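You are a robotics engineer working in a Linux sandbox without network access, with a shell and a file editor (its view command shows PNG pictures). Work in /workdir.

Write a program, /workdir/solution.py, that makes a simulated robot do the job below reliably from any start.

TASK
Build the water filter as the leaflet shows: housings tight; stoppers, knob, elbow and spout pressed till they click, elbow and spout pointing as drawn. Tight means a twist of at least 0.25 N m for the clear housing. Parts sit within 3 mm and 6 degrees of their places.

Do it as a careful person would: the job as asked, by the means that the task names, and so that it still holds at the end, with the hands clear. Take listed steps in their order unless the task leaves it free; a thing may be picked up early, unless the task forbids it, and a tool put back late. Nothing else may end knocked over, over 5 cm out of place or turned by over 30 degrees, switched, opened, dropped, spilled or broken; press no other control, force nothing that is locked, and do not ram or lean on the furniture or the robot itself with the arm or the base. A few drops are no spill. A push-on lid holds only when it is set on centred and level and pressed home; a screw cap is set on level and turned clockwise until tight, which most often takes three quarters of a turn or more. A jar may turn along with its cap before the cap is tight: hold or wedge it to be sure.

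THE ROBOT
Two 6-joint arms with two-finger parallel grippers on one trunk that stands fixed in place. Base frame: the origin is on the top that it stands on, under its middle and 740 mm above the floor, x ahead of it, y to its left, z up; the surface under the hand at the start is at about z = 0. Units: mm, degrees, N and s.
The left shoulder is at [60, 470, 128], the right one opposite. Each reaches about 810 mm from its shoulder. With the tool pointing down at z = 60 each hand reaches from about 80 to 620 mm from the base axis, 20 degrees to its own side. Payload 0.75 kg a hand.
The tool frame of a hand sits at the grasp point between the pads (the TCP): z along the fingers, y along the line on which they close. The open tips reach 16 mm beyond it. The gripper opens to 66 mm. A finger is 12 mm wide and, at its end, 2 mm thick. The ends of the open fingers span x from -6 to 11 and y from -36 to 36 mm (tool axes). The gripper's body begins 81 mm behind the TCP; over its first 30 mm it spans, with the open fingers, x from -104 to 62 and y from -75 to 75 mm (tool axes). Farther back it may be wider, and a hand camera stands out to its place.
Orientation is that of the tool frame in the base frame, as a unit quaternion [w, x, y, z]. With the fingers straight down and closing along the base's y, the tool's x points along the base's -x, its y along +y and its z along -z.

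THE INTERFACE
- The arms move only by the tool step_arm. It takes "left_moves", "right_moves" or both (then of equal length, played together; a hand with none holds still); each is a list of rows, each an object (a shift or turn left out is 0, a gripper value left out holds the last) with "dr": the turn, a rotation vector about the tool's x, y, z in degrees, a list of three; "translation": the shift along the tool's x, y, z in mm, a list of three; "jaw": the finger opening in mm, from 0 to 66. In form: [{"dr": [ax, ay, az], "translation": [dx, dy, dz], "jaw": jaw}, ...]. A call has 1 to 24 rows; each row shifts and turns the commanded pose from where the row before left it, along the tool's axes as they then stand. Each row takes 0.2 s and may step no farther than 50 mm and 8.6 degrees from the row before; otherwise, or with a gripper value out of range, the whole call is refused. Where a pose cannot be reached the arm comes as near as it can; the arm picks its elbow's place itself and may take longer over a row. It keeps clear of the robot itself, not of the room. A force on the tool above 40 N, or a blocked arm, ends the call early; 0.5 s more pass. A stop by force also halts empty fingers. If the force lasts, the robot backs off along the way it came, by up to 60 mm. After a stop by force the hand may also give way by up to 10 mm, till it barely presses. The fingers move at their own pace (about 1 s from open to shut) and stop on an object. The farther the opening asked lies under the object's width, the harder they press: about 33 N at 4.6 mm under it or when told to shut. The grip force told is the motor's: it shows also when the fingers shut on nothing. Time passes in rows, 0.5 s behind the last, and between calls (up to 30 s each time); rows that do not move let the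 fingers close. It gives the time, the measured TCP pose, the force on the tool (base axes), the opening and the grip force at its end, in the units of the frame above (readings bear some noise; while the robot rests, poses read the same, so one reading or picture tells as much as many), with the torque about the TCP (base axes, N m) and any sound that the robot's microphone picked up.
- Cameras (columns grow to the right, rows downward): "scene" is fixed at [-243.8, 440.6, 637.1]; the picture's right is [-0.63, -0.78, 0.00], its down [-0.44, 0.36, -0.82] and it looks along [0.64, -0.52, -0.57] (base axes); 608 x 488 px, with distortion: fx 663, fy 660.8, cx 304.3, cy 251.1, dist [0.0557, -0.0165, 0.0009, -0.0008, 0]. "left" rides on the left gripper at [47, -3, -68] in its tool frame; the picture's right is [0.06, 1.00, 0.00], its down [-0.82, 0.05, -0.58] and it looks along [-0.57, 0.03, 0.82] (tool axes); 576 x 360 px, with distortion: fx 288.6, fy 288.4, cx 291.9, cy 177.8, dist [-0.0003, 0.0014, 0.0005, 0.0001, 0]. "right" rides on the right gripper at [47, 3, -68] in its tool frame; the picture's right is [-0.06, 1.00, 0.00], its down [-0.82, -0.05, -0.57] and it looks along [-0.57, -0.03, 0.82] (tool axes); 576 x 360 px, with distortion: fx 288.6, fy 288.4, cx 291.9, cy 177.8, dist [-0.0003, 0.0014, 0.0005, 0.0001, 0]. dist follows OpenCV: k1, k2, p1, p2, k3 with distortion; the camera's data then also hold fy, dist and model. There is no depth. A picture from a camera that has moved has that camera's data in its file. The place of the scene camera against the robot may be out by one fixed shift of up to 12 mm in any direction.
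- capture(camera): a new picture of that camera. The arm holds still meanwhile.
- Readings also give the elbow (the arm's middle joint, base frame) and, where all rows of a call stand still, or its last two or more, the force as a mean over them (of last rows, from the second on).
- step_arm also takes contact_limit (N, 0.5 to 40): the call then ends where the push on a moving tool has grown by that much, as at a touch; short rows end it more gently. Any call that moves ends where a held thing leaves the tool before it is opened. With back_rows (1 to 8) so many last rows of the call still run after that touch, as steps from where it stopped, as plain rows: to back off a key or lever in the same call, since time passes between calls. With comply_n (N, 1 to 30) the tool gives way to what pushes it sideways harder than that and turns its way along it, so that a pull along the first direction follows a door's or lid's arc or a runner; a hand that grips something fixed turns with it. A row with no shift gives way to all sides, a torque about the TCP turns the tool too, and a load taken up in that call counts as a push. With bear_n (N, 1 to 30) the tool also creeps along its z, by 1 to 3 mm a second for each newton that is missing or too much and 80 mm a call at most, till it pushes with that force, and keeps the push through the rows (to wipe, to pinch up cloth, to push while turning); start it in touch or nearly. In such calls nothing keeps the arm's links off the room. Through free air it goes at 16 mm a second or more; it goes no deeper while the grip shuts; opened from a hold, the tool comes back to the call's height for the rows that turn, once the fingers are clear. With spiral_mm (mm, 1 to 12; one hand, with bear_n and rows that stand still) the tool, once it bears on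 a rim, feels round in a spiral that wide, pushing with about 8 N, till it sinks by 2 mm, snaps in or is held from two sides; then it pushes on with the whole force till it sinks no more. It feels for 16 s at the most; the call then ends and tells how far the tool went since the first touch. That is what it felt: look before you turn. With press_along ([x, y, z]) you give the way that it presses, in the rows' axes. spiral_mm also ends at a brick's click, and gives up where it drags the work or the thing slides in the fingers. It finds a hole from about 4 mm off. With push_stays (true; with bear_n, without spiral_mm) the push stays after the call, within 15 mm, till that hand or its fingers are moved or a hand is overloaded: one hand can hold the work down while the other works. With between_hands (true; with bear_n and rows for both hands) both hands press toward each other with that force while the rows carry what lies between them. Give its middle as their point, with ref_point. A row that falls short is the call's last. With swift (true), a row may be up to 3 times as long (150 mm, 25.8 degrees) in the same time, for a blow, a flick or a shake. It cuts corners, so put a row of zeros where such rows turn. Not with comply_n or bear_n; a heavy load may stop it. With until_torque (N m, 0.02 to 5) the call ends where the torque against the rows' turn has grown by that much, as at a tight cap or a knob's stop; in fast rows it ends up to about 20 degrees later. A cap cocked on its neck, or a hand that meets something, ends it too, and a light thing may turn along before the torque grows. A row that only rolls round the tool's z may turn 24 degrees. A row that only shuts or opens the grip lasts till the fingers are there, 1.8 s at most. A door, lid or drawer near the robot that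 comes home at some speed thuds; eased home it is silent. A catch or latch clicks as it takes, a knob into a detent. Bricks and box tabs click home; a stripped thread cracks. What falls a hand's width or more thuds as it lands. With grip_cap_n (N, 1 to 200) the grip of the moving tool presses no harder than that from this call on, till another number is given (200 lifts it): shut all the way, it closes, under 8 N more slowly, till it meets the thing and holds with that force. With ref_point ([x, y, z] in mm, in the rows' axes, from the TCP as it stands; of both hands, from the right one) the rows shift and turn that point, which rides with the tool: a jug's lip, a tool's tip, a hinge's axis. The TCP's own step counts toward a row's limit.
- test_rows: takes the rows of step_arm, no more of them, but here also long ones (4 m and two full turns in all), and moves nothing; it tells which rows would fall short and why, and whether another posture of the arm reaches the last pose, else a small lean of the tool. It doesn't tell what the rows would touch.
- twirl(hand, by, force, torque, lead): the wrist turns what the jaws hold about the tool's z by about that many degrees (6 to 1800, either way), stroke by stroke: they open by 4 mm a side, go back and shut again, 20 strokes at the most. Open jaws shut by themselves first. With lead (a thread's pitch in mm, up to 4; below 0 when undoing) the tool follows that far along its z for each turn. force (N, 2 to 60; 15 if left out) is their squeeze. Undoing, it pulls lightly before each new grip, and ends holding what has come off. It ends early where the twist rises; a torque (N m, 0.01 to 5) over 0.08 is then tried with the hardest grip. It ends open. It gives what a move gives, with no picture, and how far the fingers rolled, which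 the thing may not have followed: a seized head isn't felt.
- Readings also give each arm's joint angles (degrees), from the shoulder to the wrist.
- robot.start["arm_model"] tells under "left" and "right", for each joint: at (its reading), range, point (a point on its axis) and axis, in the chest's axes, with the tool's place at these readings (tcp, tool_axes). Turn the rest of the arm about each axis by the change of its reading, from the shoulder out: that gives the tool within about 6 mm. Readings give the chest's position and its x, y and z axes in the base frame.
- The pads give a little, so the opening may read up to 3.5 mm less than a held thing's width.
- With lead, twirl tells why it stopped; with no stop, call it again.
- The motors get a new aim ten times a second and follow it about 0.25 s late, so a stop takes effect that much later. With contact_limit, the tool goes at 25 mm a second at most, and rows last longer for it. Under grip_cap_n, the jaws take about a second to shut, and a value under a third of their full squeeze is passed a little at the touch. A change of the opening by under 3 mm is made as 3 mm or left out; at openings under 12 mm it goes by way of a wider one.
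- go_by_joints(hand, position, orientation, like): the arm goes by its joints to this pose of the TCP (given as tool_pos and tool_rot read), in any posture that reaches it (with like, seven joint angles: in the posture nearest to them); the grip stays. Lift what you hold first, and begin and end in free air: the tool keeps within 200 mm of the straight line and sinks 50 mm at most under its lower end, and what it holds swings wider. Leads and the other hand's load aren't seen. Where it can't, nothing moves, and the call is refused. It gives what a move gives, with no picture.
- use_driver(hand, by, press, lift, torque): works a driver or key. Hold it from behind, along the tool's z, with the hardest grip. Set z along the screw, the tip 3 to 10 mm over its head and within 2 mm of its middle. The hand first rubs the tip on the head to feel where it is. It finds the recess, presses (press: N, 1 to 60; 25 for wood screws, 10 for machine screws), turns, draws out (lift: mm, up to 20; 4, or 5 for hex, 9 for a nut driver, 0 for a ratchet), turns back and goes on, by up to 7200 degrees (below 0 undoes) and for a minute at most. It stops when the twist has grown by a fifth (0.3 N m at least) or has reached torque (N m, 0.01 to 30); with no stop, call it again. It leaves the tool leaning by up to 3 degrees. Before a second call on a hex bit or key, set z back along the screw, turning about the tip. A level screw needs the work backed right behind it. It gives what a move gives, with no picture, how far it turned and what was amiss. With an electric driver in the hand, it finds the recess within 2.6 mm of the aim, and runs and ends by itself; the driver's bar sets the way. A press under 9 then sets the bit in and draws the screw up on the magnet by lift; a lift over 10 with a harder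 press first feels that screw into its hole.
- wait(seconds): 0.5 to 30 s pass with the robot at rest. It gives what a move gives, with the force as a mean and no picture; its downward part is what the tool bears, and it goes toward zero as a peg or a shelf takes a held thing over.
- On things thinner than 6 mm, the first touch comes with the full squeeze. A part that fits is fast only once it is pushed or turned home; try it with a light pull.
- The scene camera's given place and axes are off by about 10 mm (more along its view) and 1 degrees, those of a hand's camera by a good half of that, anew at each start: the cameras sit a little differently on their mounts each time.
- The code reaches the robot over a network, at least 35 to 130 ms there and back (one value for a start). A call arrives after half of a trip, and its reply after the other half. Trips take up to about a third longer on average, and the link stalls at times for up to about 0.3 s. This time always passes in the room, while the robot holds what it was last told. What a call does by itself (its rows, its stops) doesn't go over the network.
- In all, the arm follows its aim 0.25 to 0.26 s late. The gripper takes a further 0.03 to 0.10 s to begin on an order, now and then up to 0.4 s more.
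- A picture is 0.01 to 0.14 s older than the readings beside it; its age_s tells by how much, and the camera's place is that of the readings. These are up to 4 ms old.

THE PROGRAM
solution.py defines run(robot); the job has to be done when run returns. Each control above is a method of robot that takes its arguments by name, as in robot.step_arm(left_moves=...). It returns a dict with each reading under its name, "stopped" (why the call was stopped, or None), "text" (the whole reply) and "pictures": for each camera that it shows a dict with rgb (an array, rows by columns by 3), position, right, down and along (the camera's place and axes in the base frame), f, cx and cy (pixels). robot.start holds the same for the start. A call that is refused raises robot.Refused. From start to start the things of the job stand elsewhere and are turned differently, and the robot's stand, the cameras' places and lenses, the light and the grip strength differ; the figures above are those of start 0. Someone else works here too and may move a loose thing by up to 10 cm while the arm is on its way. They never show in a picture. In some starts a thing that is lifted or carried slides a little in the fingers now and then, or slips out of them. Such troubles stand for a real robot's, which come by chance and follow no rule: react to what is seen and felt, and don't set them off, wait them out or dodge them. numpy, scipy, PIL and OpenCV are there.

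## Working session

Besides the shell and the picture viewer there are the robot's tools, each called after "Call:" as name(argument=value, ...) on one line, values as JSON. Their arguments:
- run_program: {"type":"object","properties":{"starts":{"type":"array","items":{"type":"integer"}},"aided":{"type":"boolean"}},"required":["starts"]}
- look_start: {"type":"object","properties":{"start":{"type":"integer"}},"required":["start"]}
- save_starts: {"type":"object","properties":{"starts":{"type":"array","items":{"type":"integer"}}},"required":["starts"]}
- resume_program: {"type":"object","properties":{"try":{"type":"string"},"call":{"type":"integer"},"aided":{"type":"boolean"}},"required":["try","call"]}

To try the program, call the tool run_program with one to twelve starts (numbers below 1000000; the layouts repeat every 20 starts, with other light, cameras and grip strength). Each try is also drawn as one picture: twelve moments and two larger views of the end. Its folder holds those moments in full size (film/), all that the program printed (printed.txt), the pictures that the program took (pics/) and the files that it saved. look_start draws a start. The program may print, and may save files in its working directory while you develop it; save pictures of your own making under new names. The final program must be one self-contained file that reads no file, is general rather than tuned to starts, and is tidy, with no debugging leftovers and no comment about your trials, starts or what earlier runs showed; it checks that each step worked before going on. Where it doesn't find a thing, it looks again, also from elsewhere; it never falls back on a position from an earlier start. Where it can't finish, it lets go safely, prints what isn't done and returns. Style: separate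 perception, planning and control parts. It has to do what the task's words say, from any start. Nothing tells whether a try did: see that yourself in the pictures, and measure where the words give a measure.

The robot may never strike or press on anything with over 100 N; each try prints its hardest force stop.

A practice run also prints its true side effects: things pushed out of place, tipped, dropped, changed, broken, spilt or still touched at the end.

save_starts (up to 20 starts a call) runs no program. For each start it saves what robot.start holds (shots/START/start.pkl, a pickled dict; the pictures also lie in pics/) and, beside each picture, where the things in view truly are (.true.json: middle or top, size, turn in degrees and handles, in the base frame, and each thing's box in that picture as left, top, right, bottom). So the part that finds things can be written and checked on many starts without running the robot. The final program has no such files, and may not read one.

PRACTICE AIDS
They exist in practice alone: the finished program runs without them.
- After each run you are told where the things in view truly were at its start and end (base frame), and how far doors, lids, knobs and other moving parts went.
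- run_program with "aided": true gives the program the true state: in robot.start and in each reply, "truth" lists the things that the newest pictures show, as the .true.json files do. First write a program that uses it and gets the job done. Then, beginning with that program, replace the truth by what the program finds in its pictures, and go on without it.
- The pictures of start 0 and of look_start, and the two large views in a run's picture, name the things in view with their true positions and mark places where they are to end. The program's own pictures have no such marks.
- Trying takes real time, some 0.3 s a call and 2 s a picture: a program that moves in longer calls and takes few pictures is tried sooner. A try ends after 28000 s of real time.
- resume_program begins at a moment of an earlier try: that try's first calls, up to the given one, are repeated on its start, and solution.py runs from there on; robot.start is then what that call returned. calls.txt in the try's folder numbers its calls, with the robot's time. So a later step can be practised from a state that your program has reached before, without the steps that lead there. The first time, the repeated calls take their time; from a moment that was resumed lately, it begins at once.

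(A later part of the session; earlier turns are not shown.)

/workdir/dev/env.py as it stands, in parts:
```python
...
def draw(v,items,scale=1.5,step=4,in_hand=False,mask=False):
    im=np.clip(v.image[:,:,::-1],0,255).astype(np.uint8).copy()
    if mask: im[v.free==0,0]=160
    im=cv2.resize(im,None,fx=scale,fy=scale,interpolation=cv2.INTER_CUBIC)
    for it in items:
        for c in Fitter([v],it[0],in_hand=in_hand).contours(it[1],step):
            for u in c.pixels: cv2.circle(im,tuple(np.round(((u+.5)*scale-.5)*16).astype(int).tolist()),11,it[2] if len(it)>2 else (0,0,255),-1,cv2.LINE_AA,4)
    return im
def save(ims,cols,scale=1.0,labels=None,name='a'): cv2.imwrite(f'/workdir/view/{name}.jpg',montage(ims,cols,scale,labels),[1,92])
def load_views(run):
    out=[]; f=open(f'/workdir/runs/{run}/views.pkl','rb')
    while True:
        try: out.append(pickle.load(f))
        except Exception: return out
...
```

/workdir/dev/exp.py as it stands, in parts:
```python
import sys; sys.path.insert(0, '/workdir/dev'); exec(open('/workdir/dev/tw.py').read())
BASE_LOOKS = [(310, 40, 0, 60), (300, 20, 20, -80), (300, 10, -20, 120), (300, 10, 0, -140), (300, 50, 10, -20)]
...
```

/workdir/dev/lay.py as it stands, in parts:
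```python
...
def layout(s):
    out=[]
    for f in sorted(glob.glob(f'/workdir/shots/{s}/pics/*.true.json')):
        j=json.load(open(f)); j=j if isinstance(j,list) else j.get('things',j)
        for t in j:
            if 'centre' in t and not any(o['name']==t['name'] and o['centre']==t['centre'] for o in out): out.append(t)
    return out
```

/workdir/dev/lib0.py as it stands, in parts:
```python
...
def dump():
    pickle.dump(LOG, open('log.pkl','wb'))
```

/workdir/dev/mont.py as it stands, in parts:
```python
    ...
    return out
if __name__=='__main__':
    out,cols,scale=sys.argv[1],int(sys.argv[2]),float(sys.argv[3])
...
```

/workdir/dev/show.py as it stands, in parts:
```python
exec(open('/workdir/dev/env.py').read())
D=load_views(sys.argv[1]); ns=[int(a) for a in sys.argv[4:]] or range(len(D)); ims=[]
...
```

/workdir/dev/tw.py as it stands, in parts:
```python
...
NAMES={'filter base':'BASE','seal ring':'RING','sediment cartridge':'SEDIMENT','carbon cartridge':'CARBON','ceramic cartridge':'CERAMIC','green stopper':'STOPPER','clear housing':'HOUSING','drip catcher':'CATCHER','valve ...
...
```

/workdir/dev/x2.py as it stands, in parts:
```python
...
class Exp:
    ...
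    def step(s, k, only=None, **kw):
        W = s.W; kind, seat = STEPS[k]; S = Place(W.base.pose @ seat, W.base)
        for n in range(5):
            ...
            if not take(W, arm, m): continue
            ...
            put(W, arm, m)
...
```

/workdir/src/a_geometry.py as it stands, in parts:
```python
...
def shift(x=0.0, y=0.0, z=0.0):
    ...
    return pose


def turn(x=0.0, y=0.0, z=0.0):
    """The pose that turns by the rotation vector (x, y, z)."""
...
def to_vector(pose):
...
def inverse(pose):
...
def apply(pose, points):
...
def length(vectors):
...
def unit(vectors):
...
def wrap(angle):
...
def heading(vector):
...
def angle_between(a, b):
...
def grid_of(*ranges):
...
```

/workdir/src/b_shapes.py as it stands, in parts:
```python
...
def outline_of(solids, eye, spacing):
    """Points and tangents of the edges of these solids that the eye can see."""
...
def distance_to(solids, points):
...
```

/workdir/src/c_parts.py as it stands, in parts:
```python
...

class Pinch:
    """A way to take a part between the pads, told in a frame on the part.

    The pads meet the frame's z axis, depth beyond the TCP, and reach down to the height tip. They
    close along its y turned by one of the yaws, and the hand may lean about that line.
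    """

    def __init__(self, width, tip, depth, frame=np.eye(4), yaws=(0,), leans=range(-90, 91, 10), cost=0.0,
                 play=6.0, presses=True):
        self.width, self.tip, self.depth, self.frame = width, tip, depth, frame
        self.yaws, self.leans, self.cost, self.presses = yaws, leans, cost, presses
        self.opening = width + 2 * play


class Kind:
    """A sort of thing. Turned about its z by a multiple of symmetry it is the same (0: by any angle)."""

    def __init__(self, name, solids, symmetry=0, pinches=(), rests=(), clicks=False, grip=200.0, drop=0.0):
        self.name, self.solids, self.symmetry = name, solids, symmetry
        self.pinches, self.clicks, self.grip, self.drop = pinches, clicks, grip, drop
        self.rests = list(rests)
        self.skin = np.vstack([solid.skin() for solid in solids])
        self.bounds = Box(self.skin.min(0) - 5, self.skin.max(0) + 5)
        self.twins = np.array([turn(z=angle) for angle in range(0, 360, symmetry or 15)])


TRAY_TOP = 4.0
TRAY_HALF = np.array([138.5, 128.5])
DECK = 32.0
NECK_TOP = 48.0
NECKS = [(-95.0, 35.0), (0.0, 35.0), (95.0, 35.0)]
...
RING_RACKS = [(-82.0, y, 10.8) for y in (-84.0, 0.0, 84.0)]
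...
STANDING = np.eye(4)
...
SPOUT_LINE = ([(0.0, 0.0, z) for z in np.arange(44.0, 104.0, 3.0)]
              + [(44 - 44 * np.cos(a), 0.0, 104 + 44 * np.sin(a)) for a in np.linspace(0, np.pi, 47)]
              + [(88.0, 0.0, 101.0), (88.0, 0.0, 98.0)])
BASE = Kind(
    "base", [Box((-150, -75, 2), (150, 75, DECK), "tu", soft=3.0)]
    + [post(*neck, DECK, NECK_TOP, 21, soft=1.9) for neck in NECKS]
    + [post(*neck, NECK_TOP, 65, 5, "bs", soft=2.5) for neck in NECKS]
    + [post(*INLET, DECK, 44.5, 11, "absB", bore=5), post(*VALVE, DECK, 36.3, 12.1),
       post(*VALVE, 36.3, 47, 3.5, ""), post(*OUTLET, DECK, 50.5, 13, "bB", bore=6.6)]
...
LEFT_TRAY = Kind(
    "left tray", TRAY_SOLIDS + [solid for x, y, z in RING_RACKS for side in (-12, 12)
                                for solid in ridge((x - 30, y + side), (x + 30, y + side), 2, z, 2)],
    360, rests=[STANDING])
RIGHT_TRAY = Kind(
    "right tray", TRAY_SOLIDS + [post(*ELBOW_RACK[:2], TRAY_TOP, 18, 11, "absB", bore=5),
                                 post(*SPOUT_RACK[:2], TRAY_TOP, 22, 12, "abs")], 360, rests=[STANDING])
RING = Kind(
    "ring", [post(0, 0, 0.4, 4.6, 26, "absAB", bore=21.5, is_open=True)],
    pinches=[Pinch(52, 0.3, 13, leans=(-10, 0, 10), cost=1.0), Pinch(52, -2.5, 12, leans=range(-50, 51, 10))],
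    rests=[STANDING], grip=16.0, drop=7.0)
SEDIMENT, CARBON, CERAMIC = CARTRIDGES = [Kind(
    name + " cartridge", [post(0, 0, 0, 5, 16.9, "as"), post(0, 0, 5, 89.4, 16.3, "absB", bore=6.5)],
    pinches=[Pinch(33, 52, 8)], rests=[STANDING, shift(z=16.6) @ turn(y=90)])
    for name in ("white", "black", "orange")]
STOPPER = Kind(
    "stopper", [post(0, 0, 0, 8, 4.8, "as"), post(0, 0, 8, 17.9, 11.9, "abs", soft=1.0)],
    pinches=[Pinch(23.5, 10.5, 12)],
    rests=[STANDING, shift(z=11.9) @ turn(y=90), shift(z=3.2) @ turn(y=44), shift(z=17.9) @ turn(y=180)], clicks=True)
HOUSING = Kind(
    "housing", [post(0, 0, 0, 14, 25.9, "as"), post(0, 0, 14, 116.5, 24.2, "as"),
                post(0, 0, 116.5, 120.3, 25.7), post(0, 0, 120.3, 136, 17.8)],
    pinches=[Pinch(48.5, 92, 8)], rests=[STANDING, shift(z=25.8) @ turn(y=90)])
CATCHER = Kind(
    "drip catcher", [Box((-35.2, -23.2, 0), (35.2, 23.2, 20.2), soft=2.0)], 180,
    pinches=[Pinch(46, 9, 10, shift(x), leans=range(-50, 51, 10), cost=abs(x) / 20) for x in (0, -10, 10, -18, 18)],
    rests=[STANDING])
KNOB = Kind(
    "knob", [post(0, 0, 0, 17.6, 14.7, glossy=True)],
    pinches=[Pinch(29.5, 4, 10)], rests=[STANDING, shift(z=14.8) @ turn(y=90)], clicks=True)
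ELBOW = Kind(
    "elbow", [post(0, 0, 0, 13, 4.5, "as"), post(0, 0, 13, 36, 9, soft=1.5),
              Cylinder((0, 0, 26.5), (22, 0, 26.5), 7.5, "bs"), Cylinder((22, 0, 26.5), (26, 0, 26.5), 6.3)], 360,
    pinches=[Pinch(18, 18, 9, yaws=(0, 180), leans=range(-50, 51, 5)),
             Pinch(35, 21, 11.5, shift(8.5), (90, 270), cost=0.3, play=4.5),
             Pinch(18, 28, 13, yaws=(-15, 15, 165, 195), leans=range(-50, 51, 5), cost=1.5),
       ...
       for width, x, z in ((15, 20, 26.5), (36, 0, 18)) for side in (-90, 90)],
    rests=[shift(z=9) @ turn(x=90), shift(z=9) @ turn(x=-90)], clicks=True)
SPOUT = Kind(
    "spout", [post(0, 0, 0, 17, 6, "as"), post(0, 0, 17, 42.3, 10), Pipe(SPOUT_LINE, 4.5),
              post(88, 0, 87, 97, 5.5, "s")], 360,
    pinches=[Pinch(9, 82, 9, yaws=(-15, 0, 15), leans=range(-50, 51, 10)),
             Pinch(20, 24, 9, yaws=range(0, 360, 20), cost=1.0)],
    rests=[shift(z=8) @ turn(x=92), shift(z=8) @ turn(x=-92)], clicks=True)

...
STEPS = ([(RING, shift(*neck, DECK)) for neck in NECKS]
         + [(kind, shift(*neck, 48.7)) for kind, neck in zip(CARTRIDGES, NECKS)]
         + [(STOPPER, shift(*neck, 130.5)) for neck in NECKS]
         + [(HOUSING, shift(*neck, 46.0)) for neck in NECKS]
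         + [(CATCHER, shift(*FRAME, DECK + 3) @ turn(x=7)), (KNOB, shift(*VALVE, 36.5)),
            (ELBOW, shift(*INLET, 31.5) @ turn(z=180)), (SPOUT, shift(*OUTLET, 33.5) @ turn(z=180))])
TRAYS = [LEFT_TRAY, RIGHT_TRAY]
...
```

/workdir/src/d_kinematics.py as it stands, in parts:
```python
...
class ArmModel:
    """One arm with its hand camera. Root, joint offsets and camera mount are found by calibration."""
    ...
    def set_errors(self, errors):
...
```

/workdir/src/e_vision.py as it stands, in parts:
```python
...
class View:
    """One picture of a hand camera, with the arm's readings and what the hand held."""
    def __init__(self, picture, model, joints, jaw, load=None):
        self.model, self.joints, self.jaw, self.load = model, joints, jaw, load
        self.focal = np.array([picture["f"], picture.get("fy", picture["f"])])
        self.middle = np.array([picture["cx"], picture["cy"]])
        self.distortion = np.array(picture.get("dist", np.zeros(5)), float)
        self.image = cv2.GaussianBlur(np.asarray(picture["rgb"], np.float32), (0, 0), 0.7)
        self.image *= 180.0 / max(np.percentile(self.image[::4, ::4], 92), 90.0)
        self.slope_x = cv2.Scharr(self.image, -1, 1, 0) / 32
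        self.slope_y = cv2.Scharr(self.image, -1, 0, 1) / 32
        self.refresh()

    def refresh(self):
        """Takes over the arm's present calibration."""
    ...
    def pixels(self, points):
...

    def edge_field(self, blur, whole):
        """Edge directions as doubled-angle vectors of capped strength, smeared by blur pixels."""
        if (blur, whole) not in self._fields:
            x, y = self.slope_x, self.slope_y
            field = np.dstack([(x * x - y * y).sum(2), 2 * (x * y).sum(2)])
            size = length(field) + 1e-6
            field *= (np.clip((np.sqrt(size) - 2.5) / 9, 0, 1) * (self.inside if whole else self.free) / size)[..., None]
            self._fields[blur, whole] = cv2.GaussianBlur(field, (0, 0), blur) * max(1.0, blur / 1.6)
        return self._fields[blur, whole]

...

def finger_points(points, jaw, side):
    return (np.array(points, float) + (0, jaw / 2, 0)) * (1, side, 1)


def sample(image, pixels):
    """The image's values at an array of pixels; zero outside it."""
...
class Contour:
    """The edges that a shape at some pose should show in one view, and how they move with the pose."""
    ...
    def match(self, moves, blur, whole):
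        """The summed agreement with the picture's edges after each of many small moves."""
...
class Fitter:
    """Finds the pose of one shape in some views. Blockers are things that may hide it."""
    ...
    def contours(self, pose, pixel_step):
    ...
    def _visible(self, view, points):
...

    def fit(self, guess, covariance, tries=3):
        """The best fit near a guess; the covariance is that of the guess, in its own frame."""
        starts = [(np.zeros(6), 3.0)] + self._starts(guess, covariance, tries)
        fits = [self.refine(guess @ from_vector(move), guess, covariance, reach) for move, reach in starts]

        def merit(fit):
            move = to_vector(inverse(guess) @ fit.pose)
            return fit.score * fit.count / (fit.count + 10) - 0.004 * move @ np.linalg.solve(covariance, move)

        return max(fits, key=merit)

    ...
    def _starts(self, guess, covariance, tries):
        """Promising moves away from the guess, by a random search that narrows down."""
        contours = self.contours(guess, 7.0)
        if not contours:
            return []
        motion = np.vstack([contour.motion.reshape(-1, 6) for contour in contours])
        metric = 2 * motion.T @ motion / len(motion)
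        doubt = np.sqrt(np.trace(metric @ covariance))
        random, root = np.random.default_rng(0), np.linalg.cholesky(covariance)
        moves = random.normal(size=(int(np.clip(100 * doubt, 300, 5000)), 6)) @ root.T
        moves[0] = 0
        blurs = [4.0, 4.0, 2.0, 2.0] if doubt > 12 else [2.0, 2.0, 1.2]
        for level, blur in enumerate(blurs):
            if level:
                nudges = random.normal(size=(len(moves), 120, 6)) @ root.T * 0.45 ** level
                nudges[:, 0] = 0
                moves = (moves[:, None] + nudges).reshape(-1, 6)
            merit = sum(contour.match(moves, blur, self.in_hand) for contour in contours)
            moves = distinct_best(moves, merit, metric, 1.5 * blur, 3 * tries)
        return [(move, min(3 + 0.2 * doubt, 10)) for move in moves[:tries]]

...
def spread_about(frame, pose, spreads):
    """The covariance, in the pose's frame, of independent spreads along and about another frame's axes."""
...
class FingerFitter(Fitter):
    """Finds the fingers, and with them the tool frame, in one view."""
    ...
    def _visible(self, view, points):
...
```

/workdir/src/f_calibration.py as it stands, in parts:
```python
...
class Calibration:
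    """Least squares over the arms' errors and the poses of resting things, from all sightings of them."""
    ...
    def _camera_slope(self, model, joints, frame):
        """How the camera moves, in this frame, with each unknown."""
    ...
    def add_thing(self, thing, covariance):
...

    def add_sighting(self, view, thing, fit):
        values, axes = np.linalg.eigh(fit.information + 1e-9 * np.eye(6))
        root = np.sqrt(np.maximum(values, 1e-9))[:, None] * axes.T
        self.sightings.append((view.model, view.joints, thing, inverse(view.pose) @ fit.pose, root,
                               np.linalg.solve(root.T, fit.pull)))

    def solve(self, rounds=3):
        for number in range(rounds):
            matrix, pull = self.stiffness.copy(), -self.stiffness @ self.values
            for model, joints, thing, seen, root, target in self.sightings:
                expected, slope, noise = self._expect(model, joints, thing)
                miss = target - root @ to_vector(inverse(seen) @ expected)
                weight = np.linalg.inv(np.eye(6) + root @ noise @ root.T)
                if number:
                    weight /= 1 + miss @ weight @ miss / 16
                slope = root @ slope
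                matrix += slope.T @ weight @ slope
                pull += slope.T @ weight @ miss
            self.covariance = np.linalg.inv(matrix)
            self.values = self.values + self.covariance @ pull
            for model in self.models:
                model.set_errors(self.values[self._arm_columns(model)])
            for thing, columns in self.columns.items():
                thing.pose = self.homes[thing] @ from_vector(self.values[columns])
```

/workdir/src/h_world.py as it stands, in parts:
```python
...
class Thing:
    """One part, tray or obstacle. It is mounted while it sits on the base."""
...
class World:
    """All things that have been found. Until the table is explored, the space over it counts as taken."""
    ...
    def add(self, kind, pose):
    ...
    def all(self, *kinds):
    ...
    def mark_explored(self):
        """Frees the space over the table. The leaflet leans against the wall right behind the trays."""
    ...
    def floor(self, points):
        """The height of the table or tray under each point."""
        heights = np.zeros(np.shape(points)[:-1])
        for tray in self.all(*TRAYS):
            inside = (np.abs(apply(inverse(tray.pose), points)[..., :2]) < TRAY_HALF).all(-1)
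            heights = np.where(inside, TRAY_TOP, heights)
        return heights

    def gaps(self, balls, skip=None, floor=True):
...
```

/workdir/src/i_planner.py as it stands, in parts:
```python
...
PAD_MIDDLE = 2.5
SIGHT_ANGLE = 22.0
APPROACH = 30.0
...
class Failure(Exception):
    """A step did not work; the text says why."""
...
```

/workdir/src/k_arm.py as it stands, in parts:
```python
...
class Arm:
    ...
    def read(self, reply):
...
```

View /workdir/view/a.jpg

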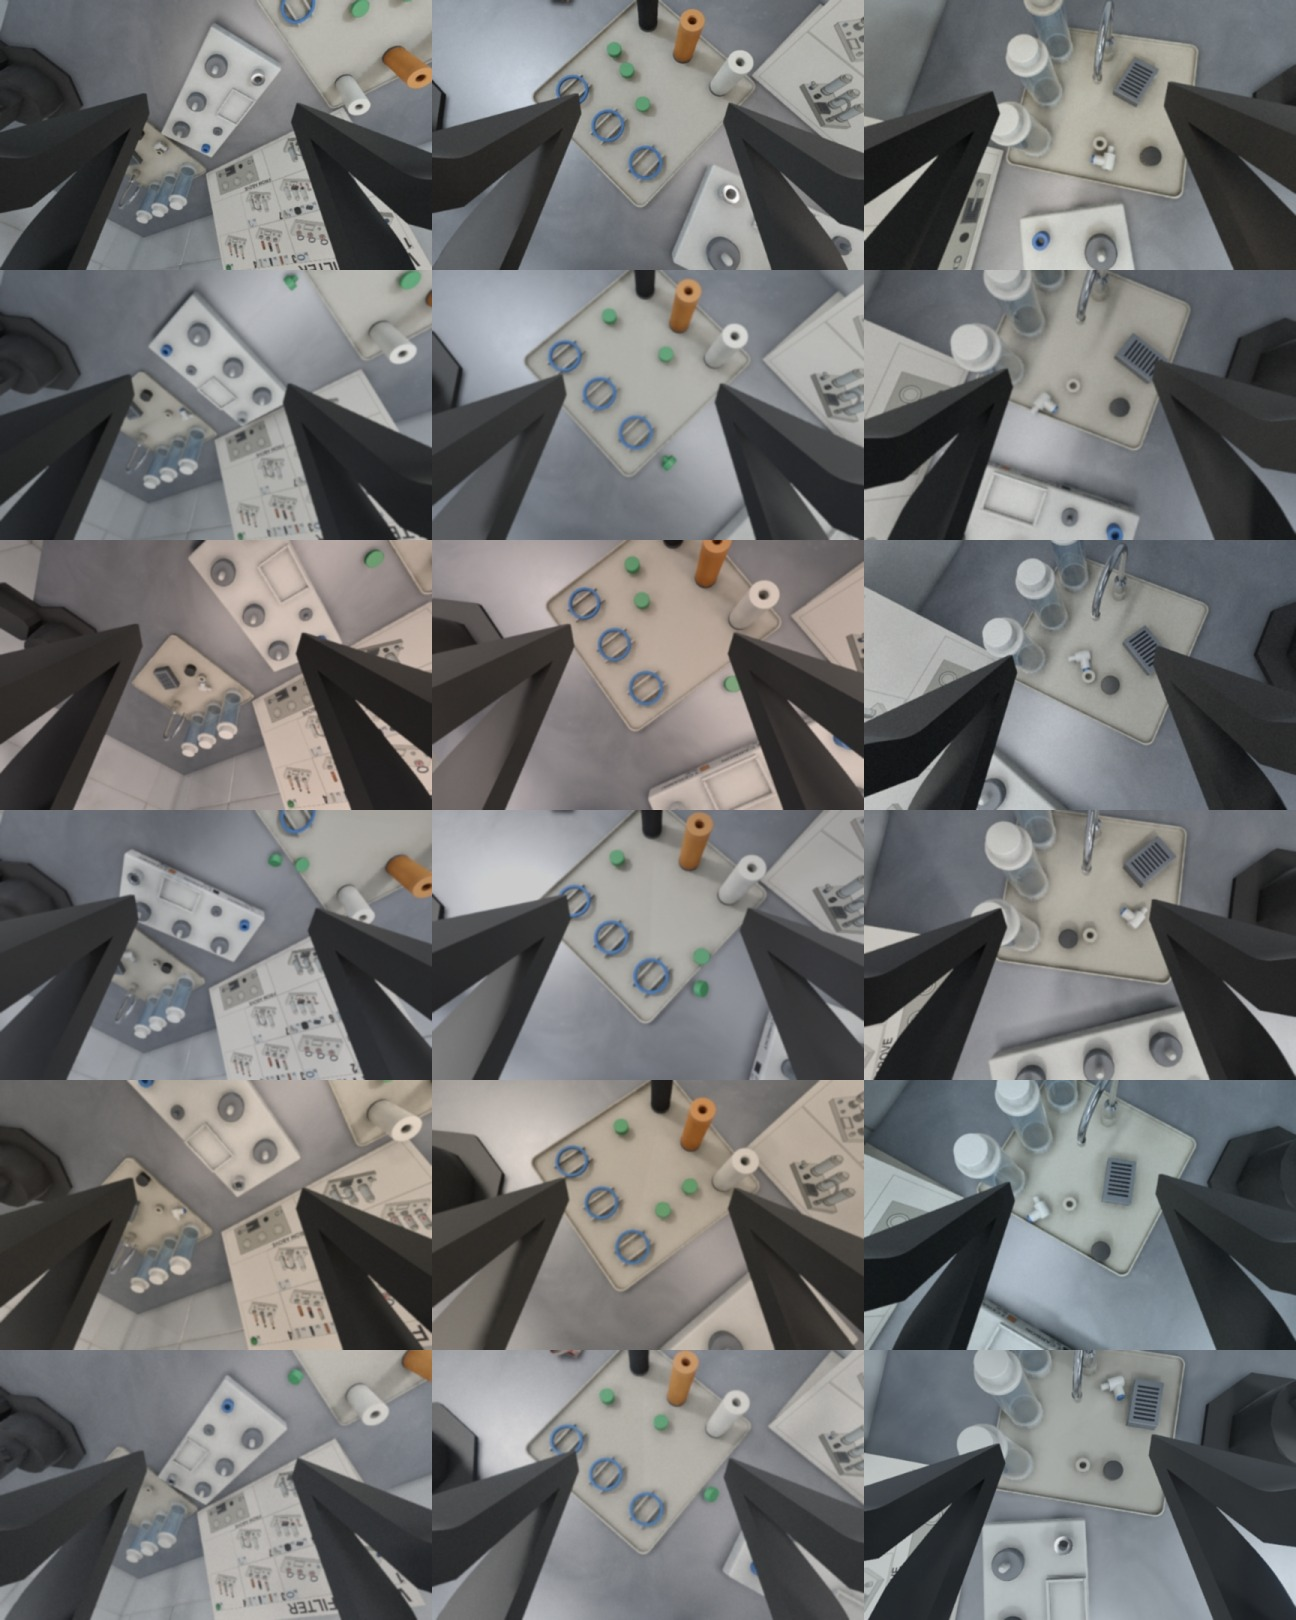

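```bash
cd /workdir && python3 - <<'E'
def sub(p,*pairs):
    p='/workdir/'+p; s=open(p).read()
    for a,b in zip(pairs[::2],pairs[1::2]):
        assert a in s,(p,a); s=s.replace(a,b)
    open(p,'w').write(s)
open('/workdir/dev/sub.py','w').write('''def sub(p,*pairs):
    p='/workdir/'+p; s=open(p).read()
    for a,b in zip(pairs[::2],pairs[1::2]):
        assert a in s,(p,a); s=s.replace(a,b)
    open(p,'w').write(s)
''')
sub('src/c_parts.py',
'''    """A sort of thing. Turned about its z by a multiple of symmetry it is the same (0: by any angle)."""

    def __init__(self, name, solids, symmetry=0, pinches=(), rests=(), clicks=False, grip=200.0, drop=0.0):''',
'''    """A sort of thing. Turned about its z by a multiple of symmetry it is the same (0: by any angle).

    Rests are its poses on a level floor, and it shows its colour at the marks. It is held with the
    force grip, and let go at the height drop over its place.
    """

    def __init__(self, name, solids, symmetry=0, pinches=(), rests=(), colour="any", marks=((0, 0, 0),),
                 clicks=False, grip=200.0, drop=0.0):''',
'''        self.rests = list(rests)
''','''        self.rests, self.colour, self.marks = list(rests), colour, np.array(marks, float)
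''',
'''class Pinch:''','''def on_axis(*heights):
    return [(0, 0, z) for z in heights]


class Pinch:''',
'rests=[STANDING], grip=16.0, drop=7.0)','''rests=[STANDING], colour="blue", marks=[apply(turn(z=angle), (23.7, 0, 2.5)) for angle in range(0, 360, 45)],
    grip=16.0, drop=7.0)''',
'''rests=[STANDING, shift(z=16.6) @ turn(y=90)])
    for name in ("white", "black", "orange")]''','''rests=[STANDING, shift(z=16.6) @ turn(y=90)],
    colour=colour, marks=on_axis(15, 30, 45, 60)) for colour in ("white", "black", "orange")]''',
'name + " cartridge"','colour + " cartridge"',
'shift(z=17.9) @ turn(y=180)], clicks=True)','''shift(z=17.9) @ turn(y=180)],
    colour="green", marks=grid_of((-5, 5), (-5, 5), [13]), clicks=True)''',
'shift(z=25.8) @ turn(y=90)])','''shift(z=25.8) @ turn(y=90)],
    colour="white", marks=grid_of((-8, 8), (-8, 8), [130]))''',
'''for x in (0, -10, 10, -18, 18)],
    rests=[STANDING])''','''for x in (0, -10, 10, -18, 18)],
    rests=[STANDING], colour="grey", marks=grid_of((-24, 0, 24), (-12, 12), [10]))''',
'shift(z=14.8) @ turn(y=90)], clicks=True)','''shift(z=14.8) @ turn(y=90)],
    colour="black", marks=grid_of((-6, 6), (-6, 6), [9]), clicks=True)''',
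'rests=[shift(z=9) @ turn(x=90), shift(z=9) @ turn(x=-90)], clicks=True)','''rests=[shift(z=9) @ turn(x=90), shift(z=9) @ turn(x=-90)],
    colour="white", marks=on_axis(17, 24, 31) + [(12, 0, 26.5)], clicks=True)''',
'shift(z=8) @ turn(x=-92)], clicks=True)','shift(z=8) @ turn(x=-92)], marks=SPOUT_LINE[::12], clicks=True)')
sub('src/e_vision.py',
'''        self.image *= 180.0 / max(np.percentile(self.image[::4, ::4], 92), 90.0)
''','''        self.image *= balancing_gains(self.image[::4, ::4].reshape(-1, 3))
''',
'''    def edge_field(self''','''    @functools.cached_property
    def colours(self):
        """For each name of a colour, where the picture shows it."""
        light = self.image.mean(2)
        red, green, blue = np.moveaxis(self.image, 2, 0) / (light + 10)
        plain = (np.abs(red - blue) < 0.3) & (green - np.maximum(red, blue) < 0.1)
        masks = {"green": green - np.maximum(red, blue) > 0.1, "blue": blue - red > 0.27, "orange": red - blue > 0.4,
                 "black": plain & (light < 95), "grey": light < 125, "white": plain & (light > 100), "any": light >= 0}
        return {name: mask.astype(np.float32) for name, mask in masks.items()}

    def edge_field(self''',
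'''def finger_points(''','''def balancing_gains(colours):
    """Gains for red, green and blue that make the picture's brighter half grey and of a standard brightness."""
    light = colours.mean(1)
    cast = np.median((colours / (light[:, None] + 1e-6))[light >= np.median(light)], axis=0)
    return 180.0 / max(np.percentile(light, 92), 90.0) / np.clip(cast, 0.8, 1.25)


def finger_points(''',
'''    def fit(self, guess, covariance, tries=3):''','''    def colour_share(self, colour, points):
        """The share of these points that show this colour, where they are in sight."""
        shown = [sample(view.colours[colour], view.pixels(points))[self._visible(view, points)] for view in self.views]
        return (np.concatenate(shown).sum() + 0.1) / (sum(map(len, shown)) + 0.1)

    def fit(self, guess, covariance, tries=3):''')
sub('src/f_calibration.py',
'''    def add_sighting(self, view, thing, fit):
        values, axes = np.linalg.eigh(fit.information + 1e-9 * np.eye(6))''','''    def camera_doubt(self, view, pose):
        """The covariance of where a thing that truly has this pose will show in this view."""
        slope = self._camera_slope(view.model, view.joints, pose)
        return slope @ self.covariance @ slope.T

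    def add_sighting(self, view, thing, fit, weight=1.0):
        values, axes = np.linalg.eigh(weight * fit.information + 1e-9 * np.eye(6))''',
'np.linalg.solve(root.T, fit.pull)','np.linalg.solve(root.T, weight * fit.pull)')
sub('src/h_world.py',
'''        """The height of the table or tray under each point."""
        heights = np.zeros(np.shape(points)[:-1])
        for tray in self.all(*TRAYS):
            inside = (np.abs(apply(inverse(tray.pose), points)[..., :2]) < TRAY_HALF).all(-1)
            heights = np.where(inside, TRAY_TOP, heights)
        return heights
''','''        """The height of the table, tray or base under each point."""
        heights = np.zeros(np.shape(points)[:-1])
        for thing in self.all(*TRAYS, BASE):
            half, top = (BASE_HALF, DECK) if thing.kind is BASE else (TRAY_HALF, TRAY_TOP)
            heights = np.where((np.abs(apply(inverse(thing.pose), points)[..., :2]) < half).all(-1), top, heights)
        return heights

    def at_rest(self, kind, pose):
        """The pose nearest to this one in which such a thing rests flat on a floor or rack."""
        rest = min(kind.rests, key=lambda rest: angle_between(rest[2, :3], pose[2, :3]))
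        middle, up = Thing(kind, pose).middle, pose[:3, :3] @ rest[2, :3]
        level = shift(*middle) @ turn(*unit(np.cross(up, UP)) * angle_between(up, UP)) @ shift(*-middle) @ pose
        floors = [self.floor(middle) if kind.pinches else 0.0] + [RING_RACKS[0][2]] * (kind is RING)
        level[2, 3] = rest[2, 3] + min(floors, key=lambda floor: abs(floor + rest[2, 3] - level[2, 3]))
        return level

    def blockers(self, *skip):
        """The things that may hide others."""
        return [thing for thing in self.things if thing not in skip and (thing.kind.pinches or thing.kind is BASE)]
''')
sub('src/c_parts.py','DECK = 32.0\n','BASE_HALF = np.array([150.0, 75.0])\nDECK = 32.0\n','Box((-150, -75, 2), (150, 75, DECK)','Box((*-BASE_HALF, 2), (*BASE_HALF, DECK)')
sub('src/i_planner.py','SIGHT_ANGLE = 22.0','SIGHT_ANGLE = 27.0')
E
cat > src/g_finder.py <<'E'


# =============================================================================
# Perception, part three: finding things whose places are not known.
# =============================================================================

FOUND = 0.45


class Finder:
    """Searches some views for things of one kind. The thing that is sought, if known, hides nothing."""

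    def __init__(self, world, kind, views, sought=None):
        self.world, self.kind, self.views, self.sought = world, kind, views, sought
        self.fitter = Fitter(views, kind.solids, world.blockers(sought))

    def find(self, centre, radius, count=1, doubt=None):
        """The best fits within a radius of a point. Doubt tells for a pose how far the cameras may be off."""
        fits = []
        for view in self.views:
            for guess in self._guesses(view, centre, radius, count + 3):
                if not any(fit.score > FOUND and self._gap(guess, fit.pose) < 5 for fit in fits):
                    fits.append(self._try(guess, view, doubt(guess) if doubt else 0.0))
        chosen = []
        for fit in sorted(fits, key=self.merit, reverse=True):
            middle = Thing(self.kind, fit.pose).middle
            if self.merit(fit) > FOUND and all(length(middle - Thing(self.kind, other.pose).middle) > 17 for other in chosen):
                chosen.append(fit)
        return [fit if doubt else self.settled(fit) for fit in chosen[:count]]

    def merit(self, fit):
        """The fit's score, less where it has few edges, the wrong colour or no room."""
        colour = self.fitter.colour_share(self.kind.colour, apply(fit.pose, self.kind.marks))
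        overlap = -self._room(apply(fit.pose, self.kind.skin)).min()
        return fit.score * fit.count / (fit.count + 12) * min(1.0, 0.25 + colour) - 0.04 * max(0.0, overlap - 3)

    def settled(self, fit):
        """The fit with the thing resting flat, if the pictures bear that out about as well."""
        level = self.world.at_rest(self.kind, fit.pose)
        flat = self.fitter.fit(level, spread_of(self.kind, level, 1.5, 0.1, 0.1, 4), 1)
        return flat if flat.score > fit.score - 0.05 and self._gap(flat.pose, fit.pose) < 4 else fit

    def _gap(self, pose, other):
        """How far the thing's surface lies apart in two poses."""
        skins = np.array([apply(other @ twin, self.kind.skin) for twin in self.kind.twins])
        return length(skins - apply(pose, self.kind.skin)).mean(1).min()

    def _room(self, points):
        if not self.kind.pinches:
            return np.zeros(len(points))
        others = [thing for thing in self.world.things if thing.kind.rests and thing is not self.sought]
        return np.min([points[:, 2]] + [distance_to(thing.kind.solids, apply(inverse(thing.pose), points))
                                        for thing in others if length(points - thing.middle).min() < 200], axis=0)

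    def _try(self, guess, view, doubt):
        sight = guess[:3, :3].T @ unit(Thing(self.kind, guess).middle - view.pose[:3, 3])
        covariance = spread_of(self.kind, guess, 2.5, 1.0, self._yaw_step / 2, self._yaw_step / 2) + doubt
        covariance[:3, :3] += 36 * np.outer(sight, sight)
        return self.fitter.fit(guess, covariance, 2)

    @property
    def _yaw_step(self):
        return min(20.0, 1300 / length(self.kind.bounds.high - self.kind.bounds.low))

    def _guesses(self, view, centre, radius, count):
        """The resting poses whose outlines agree best with the edges of one view."""
        steps = np.arange(-radius, radius, 3.5 if self.kind.pinches else 6.0)
        spots = grid_of(steps, steps, [0])
        spots = spots[length(spots) < radius] + (*centre[:2], 0)
        if self.kind.pinches:
            spots[:, 2] = self.world.floor(spots)
        found = []
        for rest in self.kind.rests + [shift(z=1.0)] * (self.kind in (ELBOW, SPOUT)):
            rest = shift(*Thing(self.kind, rest).middle * (-1, -1, 0)) @ rest
            sweep = self.kind.symmetry or (1 if abs(rest[2, 2]) > 0.99 else 360)
            for yaw in np.linspace(0, sweep, int(np.ceil(sweep / self._yaw_step)), endpoint=False):
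                found += self._best_spots(view, turn(z=yaw) @ rest, spots)
        guesses = []
        for _, pose in sorted(found, key=lambda entry: -entry[0])[:60]:
            if len(guesses) < count and all(self._gap(pose, other) > 9 for other in guesses):
                guesses.append(pose)
        return guesses

    def _best_spots(self, view, attitude, spots):
        """For each patch of spots, the agreement and pose at the best one that shows the right colour."""
        marks = view.pixels(spots[:, None] + apply(attitude, self.kind.marks))
        spots = spots[sample(view.colours[self.kind.colour] * view.free, marks).mean(1) > 0.45]
        size = 70 if self.kind.pinches else 120
        patches = np.round(spots[:, 0] / size) + 100 * np.round(spots[:, 1] / size)
        found = []
        for patch in np.unique(patches):
            here = spots[patches == patch]
            in_camera = inverse(view.pose) @ shift(*here.mean(0)) @ attitude
            bearing = unit(apply(attitude, inverse(in_camera)[:3, 3]) @ attitude[:3, :3])
            contour = Contour(view, *sparse_outline(self.kind, tuple(np.round(5 * bearing))), in_camera)
            moves = np.pad((here - here.mean(0)) @ attitude[:3, :3], ((0, 0), (0, 3)))
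            agreement = contour.match(moves, 2.0 if self.kind.pinches else 4.0, False) / len(contour.pixels)
            found.append((agreement.max(), shift(*here[agreement.argmax()]) @ attitude))
        return found


@functools.cache
def sparse_outline(kind, bearing):
    """A few points of the outline that a kind of thing shows from afar in this direction."""
    eye = Thing(kind, np.eye(4)).middle + 350 * unit(bearing)
    return outline_of(kind.solids, eye, 2 + length(kind.bounds.high - kind.bounds.low) / 30)


def spread_of(kind, pose, sideways, upward, tilt, yaw):
    """The covariance of a pose that may be off by so much about the thing's middle."""
    return spread_about(shift(*Thing(kind, pose).middle), pose, [sideways, sideways, upward, tilt, tilt, yaw])
E
cat > src/m_scout.py <<'E'


# =============================================================================
# Control, part two: looking round the table.
# =============================================================================

TABLE_MIDDLE = np.array([330.0, -80.0, 30.0])
BASE_LOOKS = [(310, 40, 0, 60), (300, 20, 20, -80), (300, 10, -20, 120), (300, 10, 0, -140), (300, 50, 10, -20)]
TRAY_LOOKS = [(340, 0, 20, 100), (340, 0, -20, -100), (330, 30, 0, 0)]
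CONTENTS = {LEFT_TRAY: [*CARTRIDGES, RING, STOPPER], RIGHT_TRAY: [HOUSING, CATCHER, KNOB, SPOUT, ELBOW]}


class Survey:
    """The first look round: it finds the base, the trays and the parts, and calibrates the arms on them."""

    def __init__(self, rig):
        self.rig, self.world = rig, rig.world
        self.calibration = Calibration(rig.models)
        self.views = []

    def run(self):
        for side, kind, sense in (("left", LEFT_TRAY, 1), ("right", RIGHT_TRAY, -1)):
            first = len(self.views)
            self._circle(side, BASE, TABLE_MIDDLE, BASE_LOOKS)
            near = len(self.views)
            tray = self._circle(side, kind, TABLE_MIDDLE + (35, 320 * sense, 0), TRAY_LOOKS)
            for part in CONTENTS[kind]:
                self._gather(part, self.views[near:], tray.middle, 200)
                self._gather(part, self.views[first:], tray.middle, 300)
        self._sight_all()
        self.world.mark_explored()

    def _look(self, side, target, wish):
        view = self.rig.look_at(side, target, wish)
        self.views.append(view)
        if sum(other.model is view.model for other in self.views) <= 5:
            self._sight_fingers(view)
            self._solve()
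        return view

    def _circle(self, side, kind, region, wishes):
        """Finds the base or a tray from high up, then looks at it from all sides."""
        known = self.world.all(kind)
        for number, offset in enumerate([(0, 0, 0), (0, 130, 0), (0, -130, 0), (-100, 0, 0), (80, 0, 0)]):
            target = (known[0].middle if known else region) + offset
            view = self._look(side, target, (450, 15, 0, 40 * number))
            fits = Finder(self.world, kind, [view], *known).find(
                target, 220, doubt=functools.partial(self.calibration.camera_doubt, view))
            if fits:
                break
        else:
            raise Failure(f"the {kind.name} is not in sight")
        thing = known[0] if known else self._enter(kind, self.world.at_rest(kind, fits[0].pose))
        self.calibration.add_sighting(view, thing, fits[0], 0.2)
        self._solve()
        for wish in wishes:
            view = self._look(side, thing.middle + 20 * UP, wish)
            for other in self.world.all(BASE, kind):
                self._sight(view, other)
                self._solve()
        return thing

    def _enter(self, kind, pose):
        thing = self.world.add(kind, pose)
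        flat = np.abs(pose - self.world.at_rest(kind, pose))[2].max() < 0.3 and pose[2, 2] > 0.9999
        self.calibration.add_thing(thing, spread_of(kind, pose, 50, *((0.1, 0.03) if flat else (5, 5)), 15))
        return thing

    def _gather(self, kind, views, centre, radius):
        missing = sum(step[0] is kind for step in STEPS) - len(self.world.all(kind))
        for fit in Finder(self.world, kind, views).find(centre, radius, missing) if missing else []:
            thing = self._enter(kind, fit.pose)
            for view in views:
                self._sight(view, thing)
            self._solve()

    def _sight_fingers(self, view):
        fit = FingerFitter(view).fit(view.tool, self.calibration.doubt(view, None))
        if fit.score > FOUND:
            self.calibration.add_sighting(view, None, fit)

    def _sight(self, view, thing, tries=2):
        fitter = Fitter([view], thing.kind.solids, self.world.blockers(thing))
        fit = fitter.fit(thing.pose, 2 * self.calibration.doubt(view, thing), tries)
        if fit.score > FOUND and fit.count >= (20 if thing.kind.pinches else 80):
            self.calibration.add_sighting(view, thing, fit, 0.15 if thing.kind in (*TRAYS, HOUSING, ELBOW) else 1.0)

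    def _sight_all(self):
        """Measures everything anew, now that it is known what hides what."""
        self.calibration.forget_things()
        for view in self.views:
            for thing in self.calibration.homes:
                if length(thing.middle - view.pose[:3, 3]) < 560:
                    self._sight(view, thing, 0)
        self._solve()

    def _solve(self):
        self.calibration.solve()
        for view in self.views:
            view.refresh()
E
python3 - <<'E'
exec(open('/workdir/dev/sub.py').read())
sub('src/f_calibration.py','''    def solve(self''','''    def forget_things(self):
        """Drops all sightings but those of the fingers."""
        self.sightings = [sighting for sighting in self.sightings if sighting[2] is None]

    def solve(self''')
sub('src/e_vision.py','''        contours = self.contours(guess, 7.0)
''','''        contours = self.contours(guess, 7.0) if tries else []
''')
E
cat > dev/replay.py <<'E'
exec(open('/workdir/dev/env.py').read()); exec(open('/workdir/dev/tw.py').read())
class FakeRig:
    def __init__(s,run):
        s.D=load_views(run); s.world=World(); s.models=[ArmModel(k,_ST) for k in ('left','right')]; s.n=0
        for m in s.models: m.nominal_mount=[d for d in s.D if d['side']==m.side][0]['mount0']; m.set_errors(np.zeros(18))
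    def look_at(s,side,target,wish):
        d=s.D[s.n]; s.n+=1; assert d['side']==side,s.n
        pic=dict(d['pic']); pic['rgb']=cv2.imdecode(pic['rgb'],1); v=View(pic,s.models[side=='right'],d['joints'],d['jaw']); v.number=d['n']; return v
_find=Finder.find; OUT=[]
def find(s,*a,**k):
    t=time.time(); r=_find(s,*a,**k); OUT.append(f"{s.kind.name[:7]} {[round(float(s.merit(f)),2) for f in r]} {time.time()-t:.0f}s"); return r
Finder.find=find
def replay(run):
    rig=FakeRig(run); S=Survey(rig); t=time.time(); OUT.clear()
    try: S.run()
    except (Failure,AssertionError,IndexError) as e: print('FAIL',repr(e))
    print(run,f'{time.time()-t:.0f}s',' | '.join(OUT))
    T=[t for d in rig.D for t in d['truth'] or []] or layout(int(run.split('start')[1])%20); A=[];B=[];N=[]
    for th in rig.world.things:
        c=[t for t in T if t['name'] in NAMES and globals()[NAMES[t['name']]] is th.kind]
        if c: t=min(c,key=lambda t:length(t['centre']-th.middle)); A.append(th.middle); B.append(t['centre']); N.append((th,t))
    A=np.array(A);B=np.array(B); ok=np.array([th.kind not in (ELBOW,SPOUT) and t['tilt']<5 for th,t in N])
    a=A[:,0]+1j*A[:,1]; b=B[:,0]+1j*B[:,1]; r=np.sum(((b-b[ok].mean())*np.conj(a-a[ok].mean()))[ok]); r/=abs(r); e=np.abs((a-a[ok].mean())*r+b[ok].mean()-b)
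    print('   shift',(B-A)[ok].mean(0),'rms %.2f max %.2f'%(np.sqrt(np.mean(e[ok]**2)),e[ok].max()),'; '.join(f"{th.kind.name} e{x:.1f} dz{th.middle[2]-t['centre'][2]:.1f} tilt {angle_between(th.pose[:3,2],UP):.0f}/{t['tilt']}"+(f" yaw {wrap(heading(th.pose[:3,0])+180-t['yaw']):.0f}" if th.kind.symmetry==360 else '') for (th,t),x,o in zip(N,e,ok) if not o or x>1.5 or th.pose[2,2]<.9999))
    pickle.dump(([m.errors for m in rig.models],[(t.kind.name,t.pose) for t in rig.world.things]),open(f'/workdir/runs/{run}/replay.pkl','wb'))
    return S
if __name__=='__main__':
    for r in sys.argv[1:]: S=replay(r if '_' in r else '026_start'+r)
E
python3 dev/replay.py 100 102
```

```text
026_start100 93s base [0.88] 2s | left tr [0.69] 2s | white c [0.75] 4s | black c [0.84] 2s | orange  [0.83] 2s | ring [0.81, 0.81, 0.81] 1s | stopper [0.81, 0.81, 0.8] 2s | base [0.82] 2s | right t [0.64] 2s | housing [0.61, 0.6, 0.58] 7s | drip ca [0.74] 3s | knob [0.66] 2s | spout [0.61] 20s | elbow [] 7s | elbow [0.55] 20s
   shift [ 0.47  0.85 -1.93] rms 0.71 max 1.33 white cartridge e0.3 dz3.4 tilt 1/0; ring e0.7 dz1.9 tilt 2/0; ring e0.4 dz0.9 tilt 1/0; ring e0.3 dz1.8 tilt 1/0; stopper e0.4 dz3.7 tilt 3/0; stopper e0.5 dz3.5 tilt 2/0; spout e1.2 dz-3.5 tilt 4/4 yaw -0; elbow e1.7 dz0.3 tilt 89/90 yaw -1
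026_start102 101s base [0.82] 2s | left tr [0.62] 2s | white c [0.54] 5s | black c [0.78] 2s | orange  [0.69] 2s | ring [0.7, 0.66, 0.62] 1s | stopper [0.75, 0.68, 0.54] 2s | base [0.85] 2s | right t [0.64] 2s | housing [0.56, 0.54, 0.52] 8s | drip ca [0.65] 2s | knob [0.68] 2s | spout [0.55] 21s | elbow [] 7s | elbow [] 27s
   shift [-2.9  -1.66 -0.38] rms 1.26 max 2.19 white cartridge e1.7 dz1.9 tilt 1/0; black cartridge e2.2 dz-0.3 tilt 0/0; stopper e1.4 dz1.3 tilt 1/0; stopper e1.5 dz2.2 tilt 38/0; stopper e5.2 dz1.8 tilt 42/90; knob e1.3 dz-0.2 tilt 3/0
```

```bash
cd /workdir && cat > /tmp/t.py <<'E'
__name__='x'; exec(open('/workdir/dev/replay.py').read())
CONTENTS[RIGHT_TRAY]=[HOUSING,CATCHER,KNOB]
_s=Survey._enter
def ent(s,k,p): print('enter',k.name,to_vector(p)); return _s(s,k,p)
Survey._enter=ent
S=replay('026_start100'); W=S.world
for m in S.rig.models: print(m.errors)
print(np.sqrt(np.diag(S.calibration.covariance))[:18])
for t in W.things[3:]: print(t.kind.name,to_vector(t.pose))
save([draw(S.views[n],[(t.kind.solids,t.pose) for t in W.things if t.kind.rests],2,5)[:560,150:950] for n in (7,9)],2)
E
python3 /tmp/t.py
```

```text
enter base [ 356.31 -137.29    0.      0.      0.    108.46]
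enter left tray [398.52 190.85   0.     0.    -0.    -0.34]
enter white cartridge [494.12 105.74   8.38   0.03  -1.    -0.  ]
enter black cartridge [493.92 273.65   8.66  -0.01  -0.56  -0.  ]
enter orange cartridge [493.96 189.86   8.61   0.14  -0.68  -0.  ]
enter ring [317.01 274.18  13.44   1.68  -1.27   0.  ]
enter ring [316.82 106.53  13.7    0.57  -0.75   0.  ]
enter ring [316.92 190.23  13.36  -0.4   -1.06   0.01]
enter stopper [379.7  174.4    7.35  -1.14   0.51   0.01]
enter stopper [403.06 234.06   7.81   2.54  -0.63   0.01]
enter stopper [414.57 274.79   7.6    0.43  -2.27  -0.  ]
enter right tray [ 397.58 -451.      0.     -0.     -0.     -0.08]
enter housing [ 494.16 -367.5     4.07   -0.08    0.     -0.  ]
enter housing [ 493.88 -451.84    4.05   -0.02   -0.04    0.  ]
enter housing [ 493.35 -535.92    4.02    0.01   -0.03    0.  ]
enter drip catcher [ 352.28 -494.38    2.06    1.      0.57   68.85]
enter knob [ 311.95 -376.05    3.99   -0.     -0.      0.01]
026_start100 43s base [0.88] 2s | left tr [0.69] 2s | white c [0.75] 4s | black c [0.84] 2s | orange  [0.83] 2s | ring [0.81, 0.81, 0.81] 1s | stopper [0.81, 0.81, 0.8] 2s | base [0.82] 2s | right t [0.64] 2s | housing [0.61, 0.6, 0.58] 7s | drip ca [0.74] 3s | knob [0.66] 2s
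   shift [ 0.5   0.86 -1.94] rms 0.71 max 1.28 white cartridge e0.3 dz3.4 tilt 1/0; ring e0.7 dz1.9 tilt 2/0; ring e0.4 dz0.9 tilt 1/0; ring e0.2 dz1.8 tilt 1/0; stopper e0.4 dz3.8 tilt 3/0; stopper e0.5 dz3.5 tilt 2/0
[-0.73 -0.98  0.28  0.33 -0.9  -0.08 -0.52  0.08  0.2   1.53 -0.38 -0.57 -0.63 -0.73 -2.78  0.14 -0.06 -0.46]
[-0.77  2.89 -4.2  -0.15 -0.46  0.23  1.45 -0.2  -0.01 -5.77  0.59  0.68  2.13  0.78  9.86  0.05 -0.76 -0.46]
[5.05 3.51 0.7  0.14 0.11 0.93 1.01 0.2  0.08 0.04 0.06 0.08 0.11 0.11 0.12 0.03 0.05 0.06]
base [ 365.23 -134.6     0.02    0.03    0.02  109.38]
left tray [397.75 190.08  -0.02   0.    -0.01  -0.2 ]
white cartridge [493.48 105.24   7.75   0.25  -0.84   0.03]
black cartridge [493.58 273.21   9.48   0.21  -0.59   0.02]
orange cartridge [493.54 189.26   8.36   0.23  -0.68   0.01]
ring [317.01 274.18  13.44   1.68  -1.27   0.  ]
ring [316.31 105.81  12.41   0.49  -0.88  -0.02]
ring [316.41 189.72  13.33  -0.37  -0.98   0.01]
stopper [378.92 174.1    9.42   0.28   0.52  -0.1 ]
stopper [402.68 233.02   7.82   2.96  -1.16  -0.15]
stopper [413.98 273.78   7.6    0.97  -1.89   0.2 ]
right tray [ 396.41 -450.74    0.03    0.01   -0.01   -0.18]
housing [ 494.1  -368.07    4.1    -0.07    0.      0.44]
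housing [ 493.66 -451.92    4.05   -0.02   -0.04    0.03]
housing [ 493.12 -536.34    4.01    0.01   -0.03    0.03]
drip catcher [ 352.32 -494.24    2.51    0.56   -0.4    68.82]
knob [ 311.4  -375.72    3.95   -0.     -0.      0.01]
```

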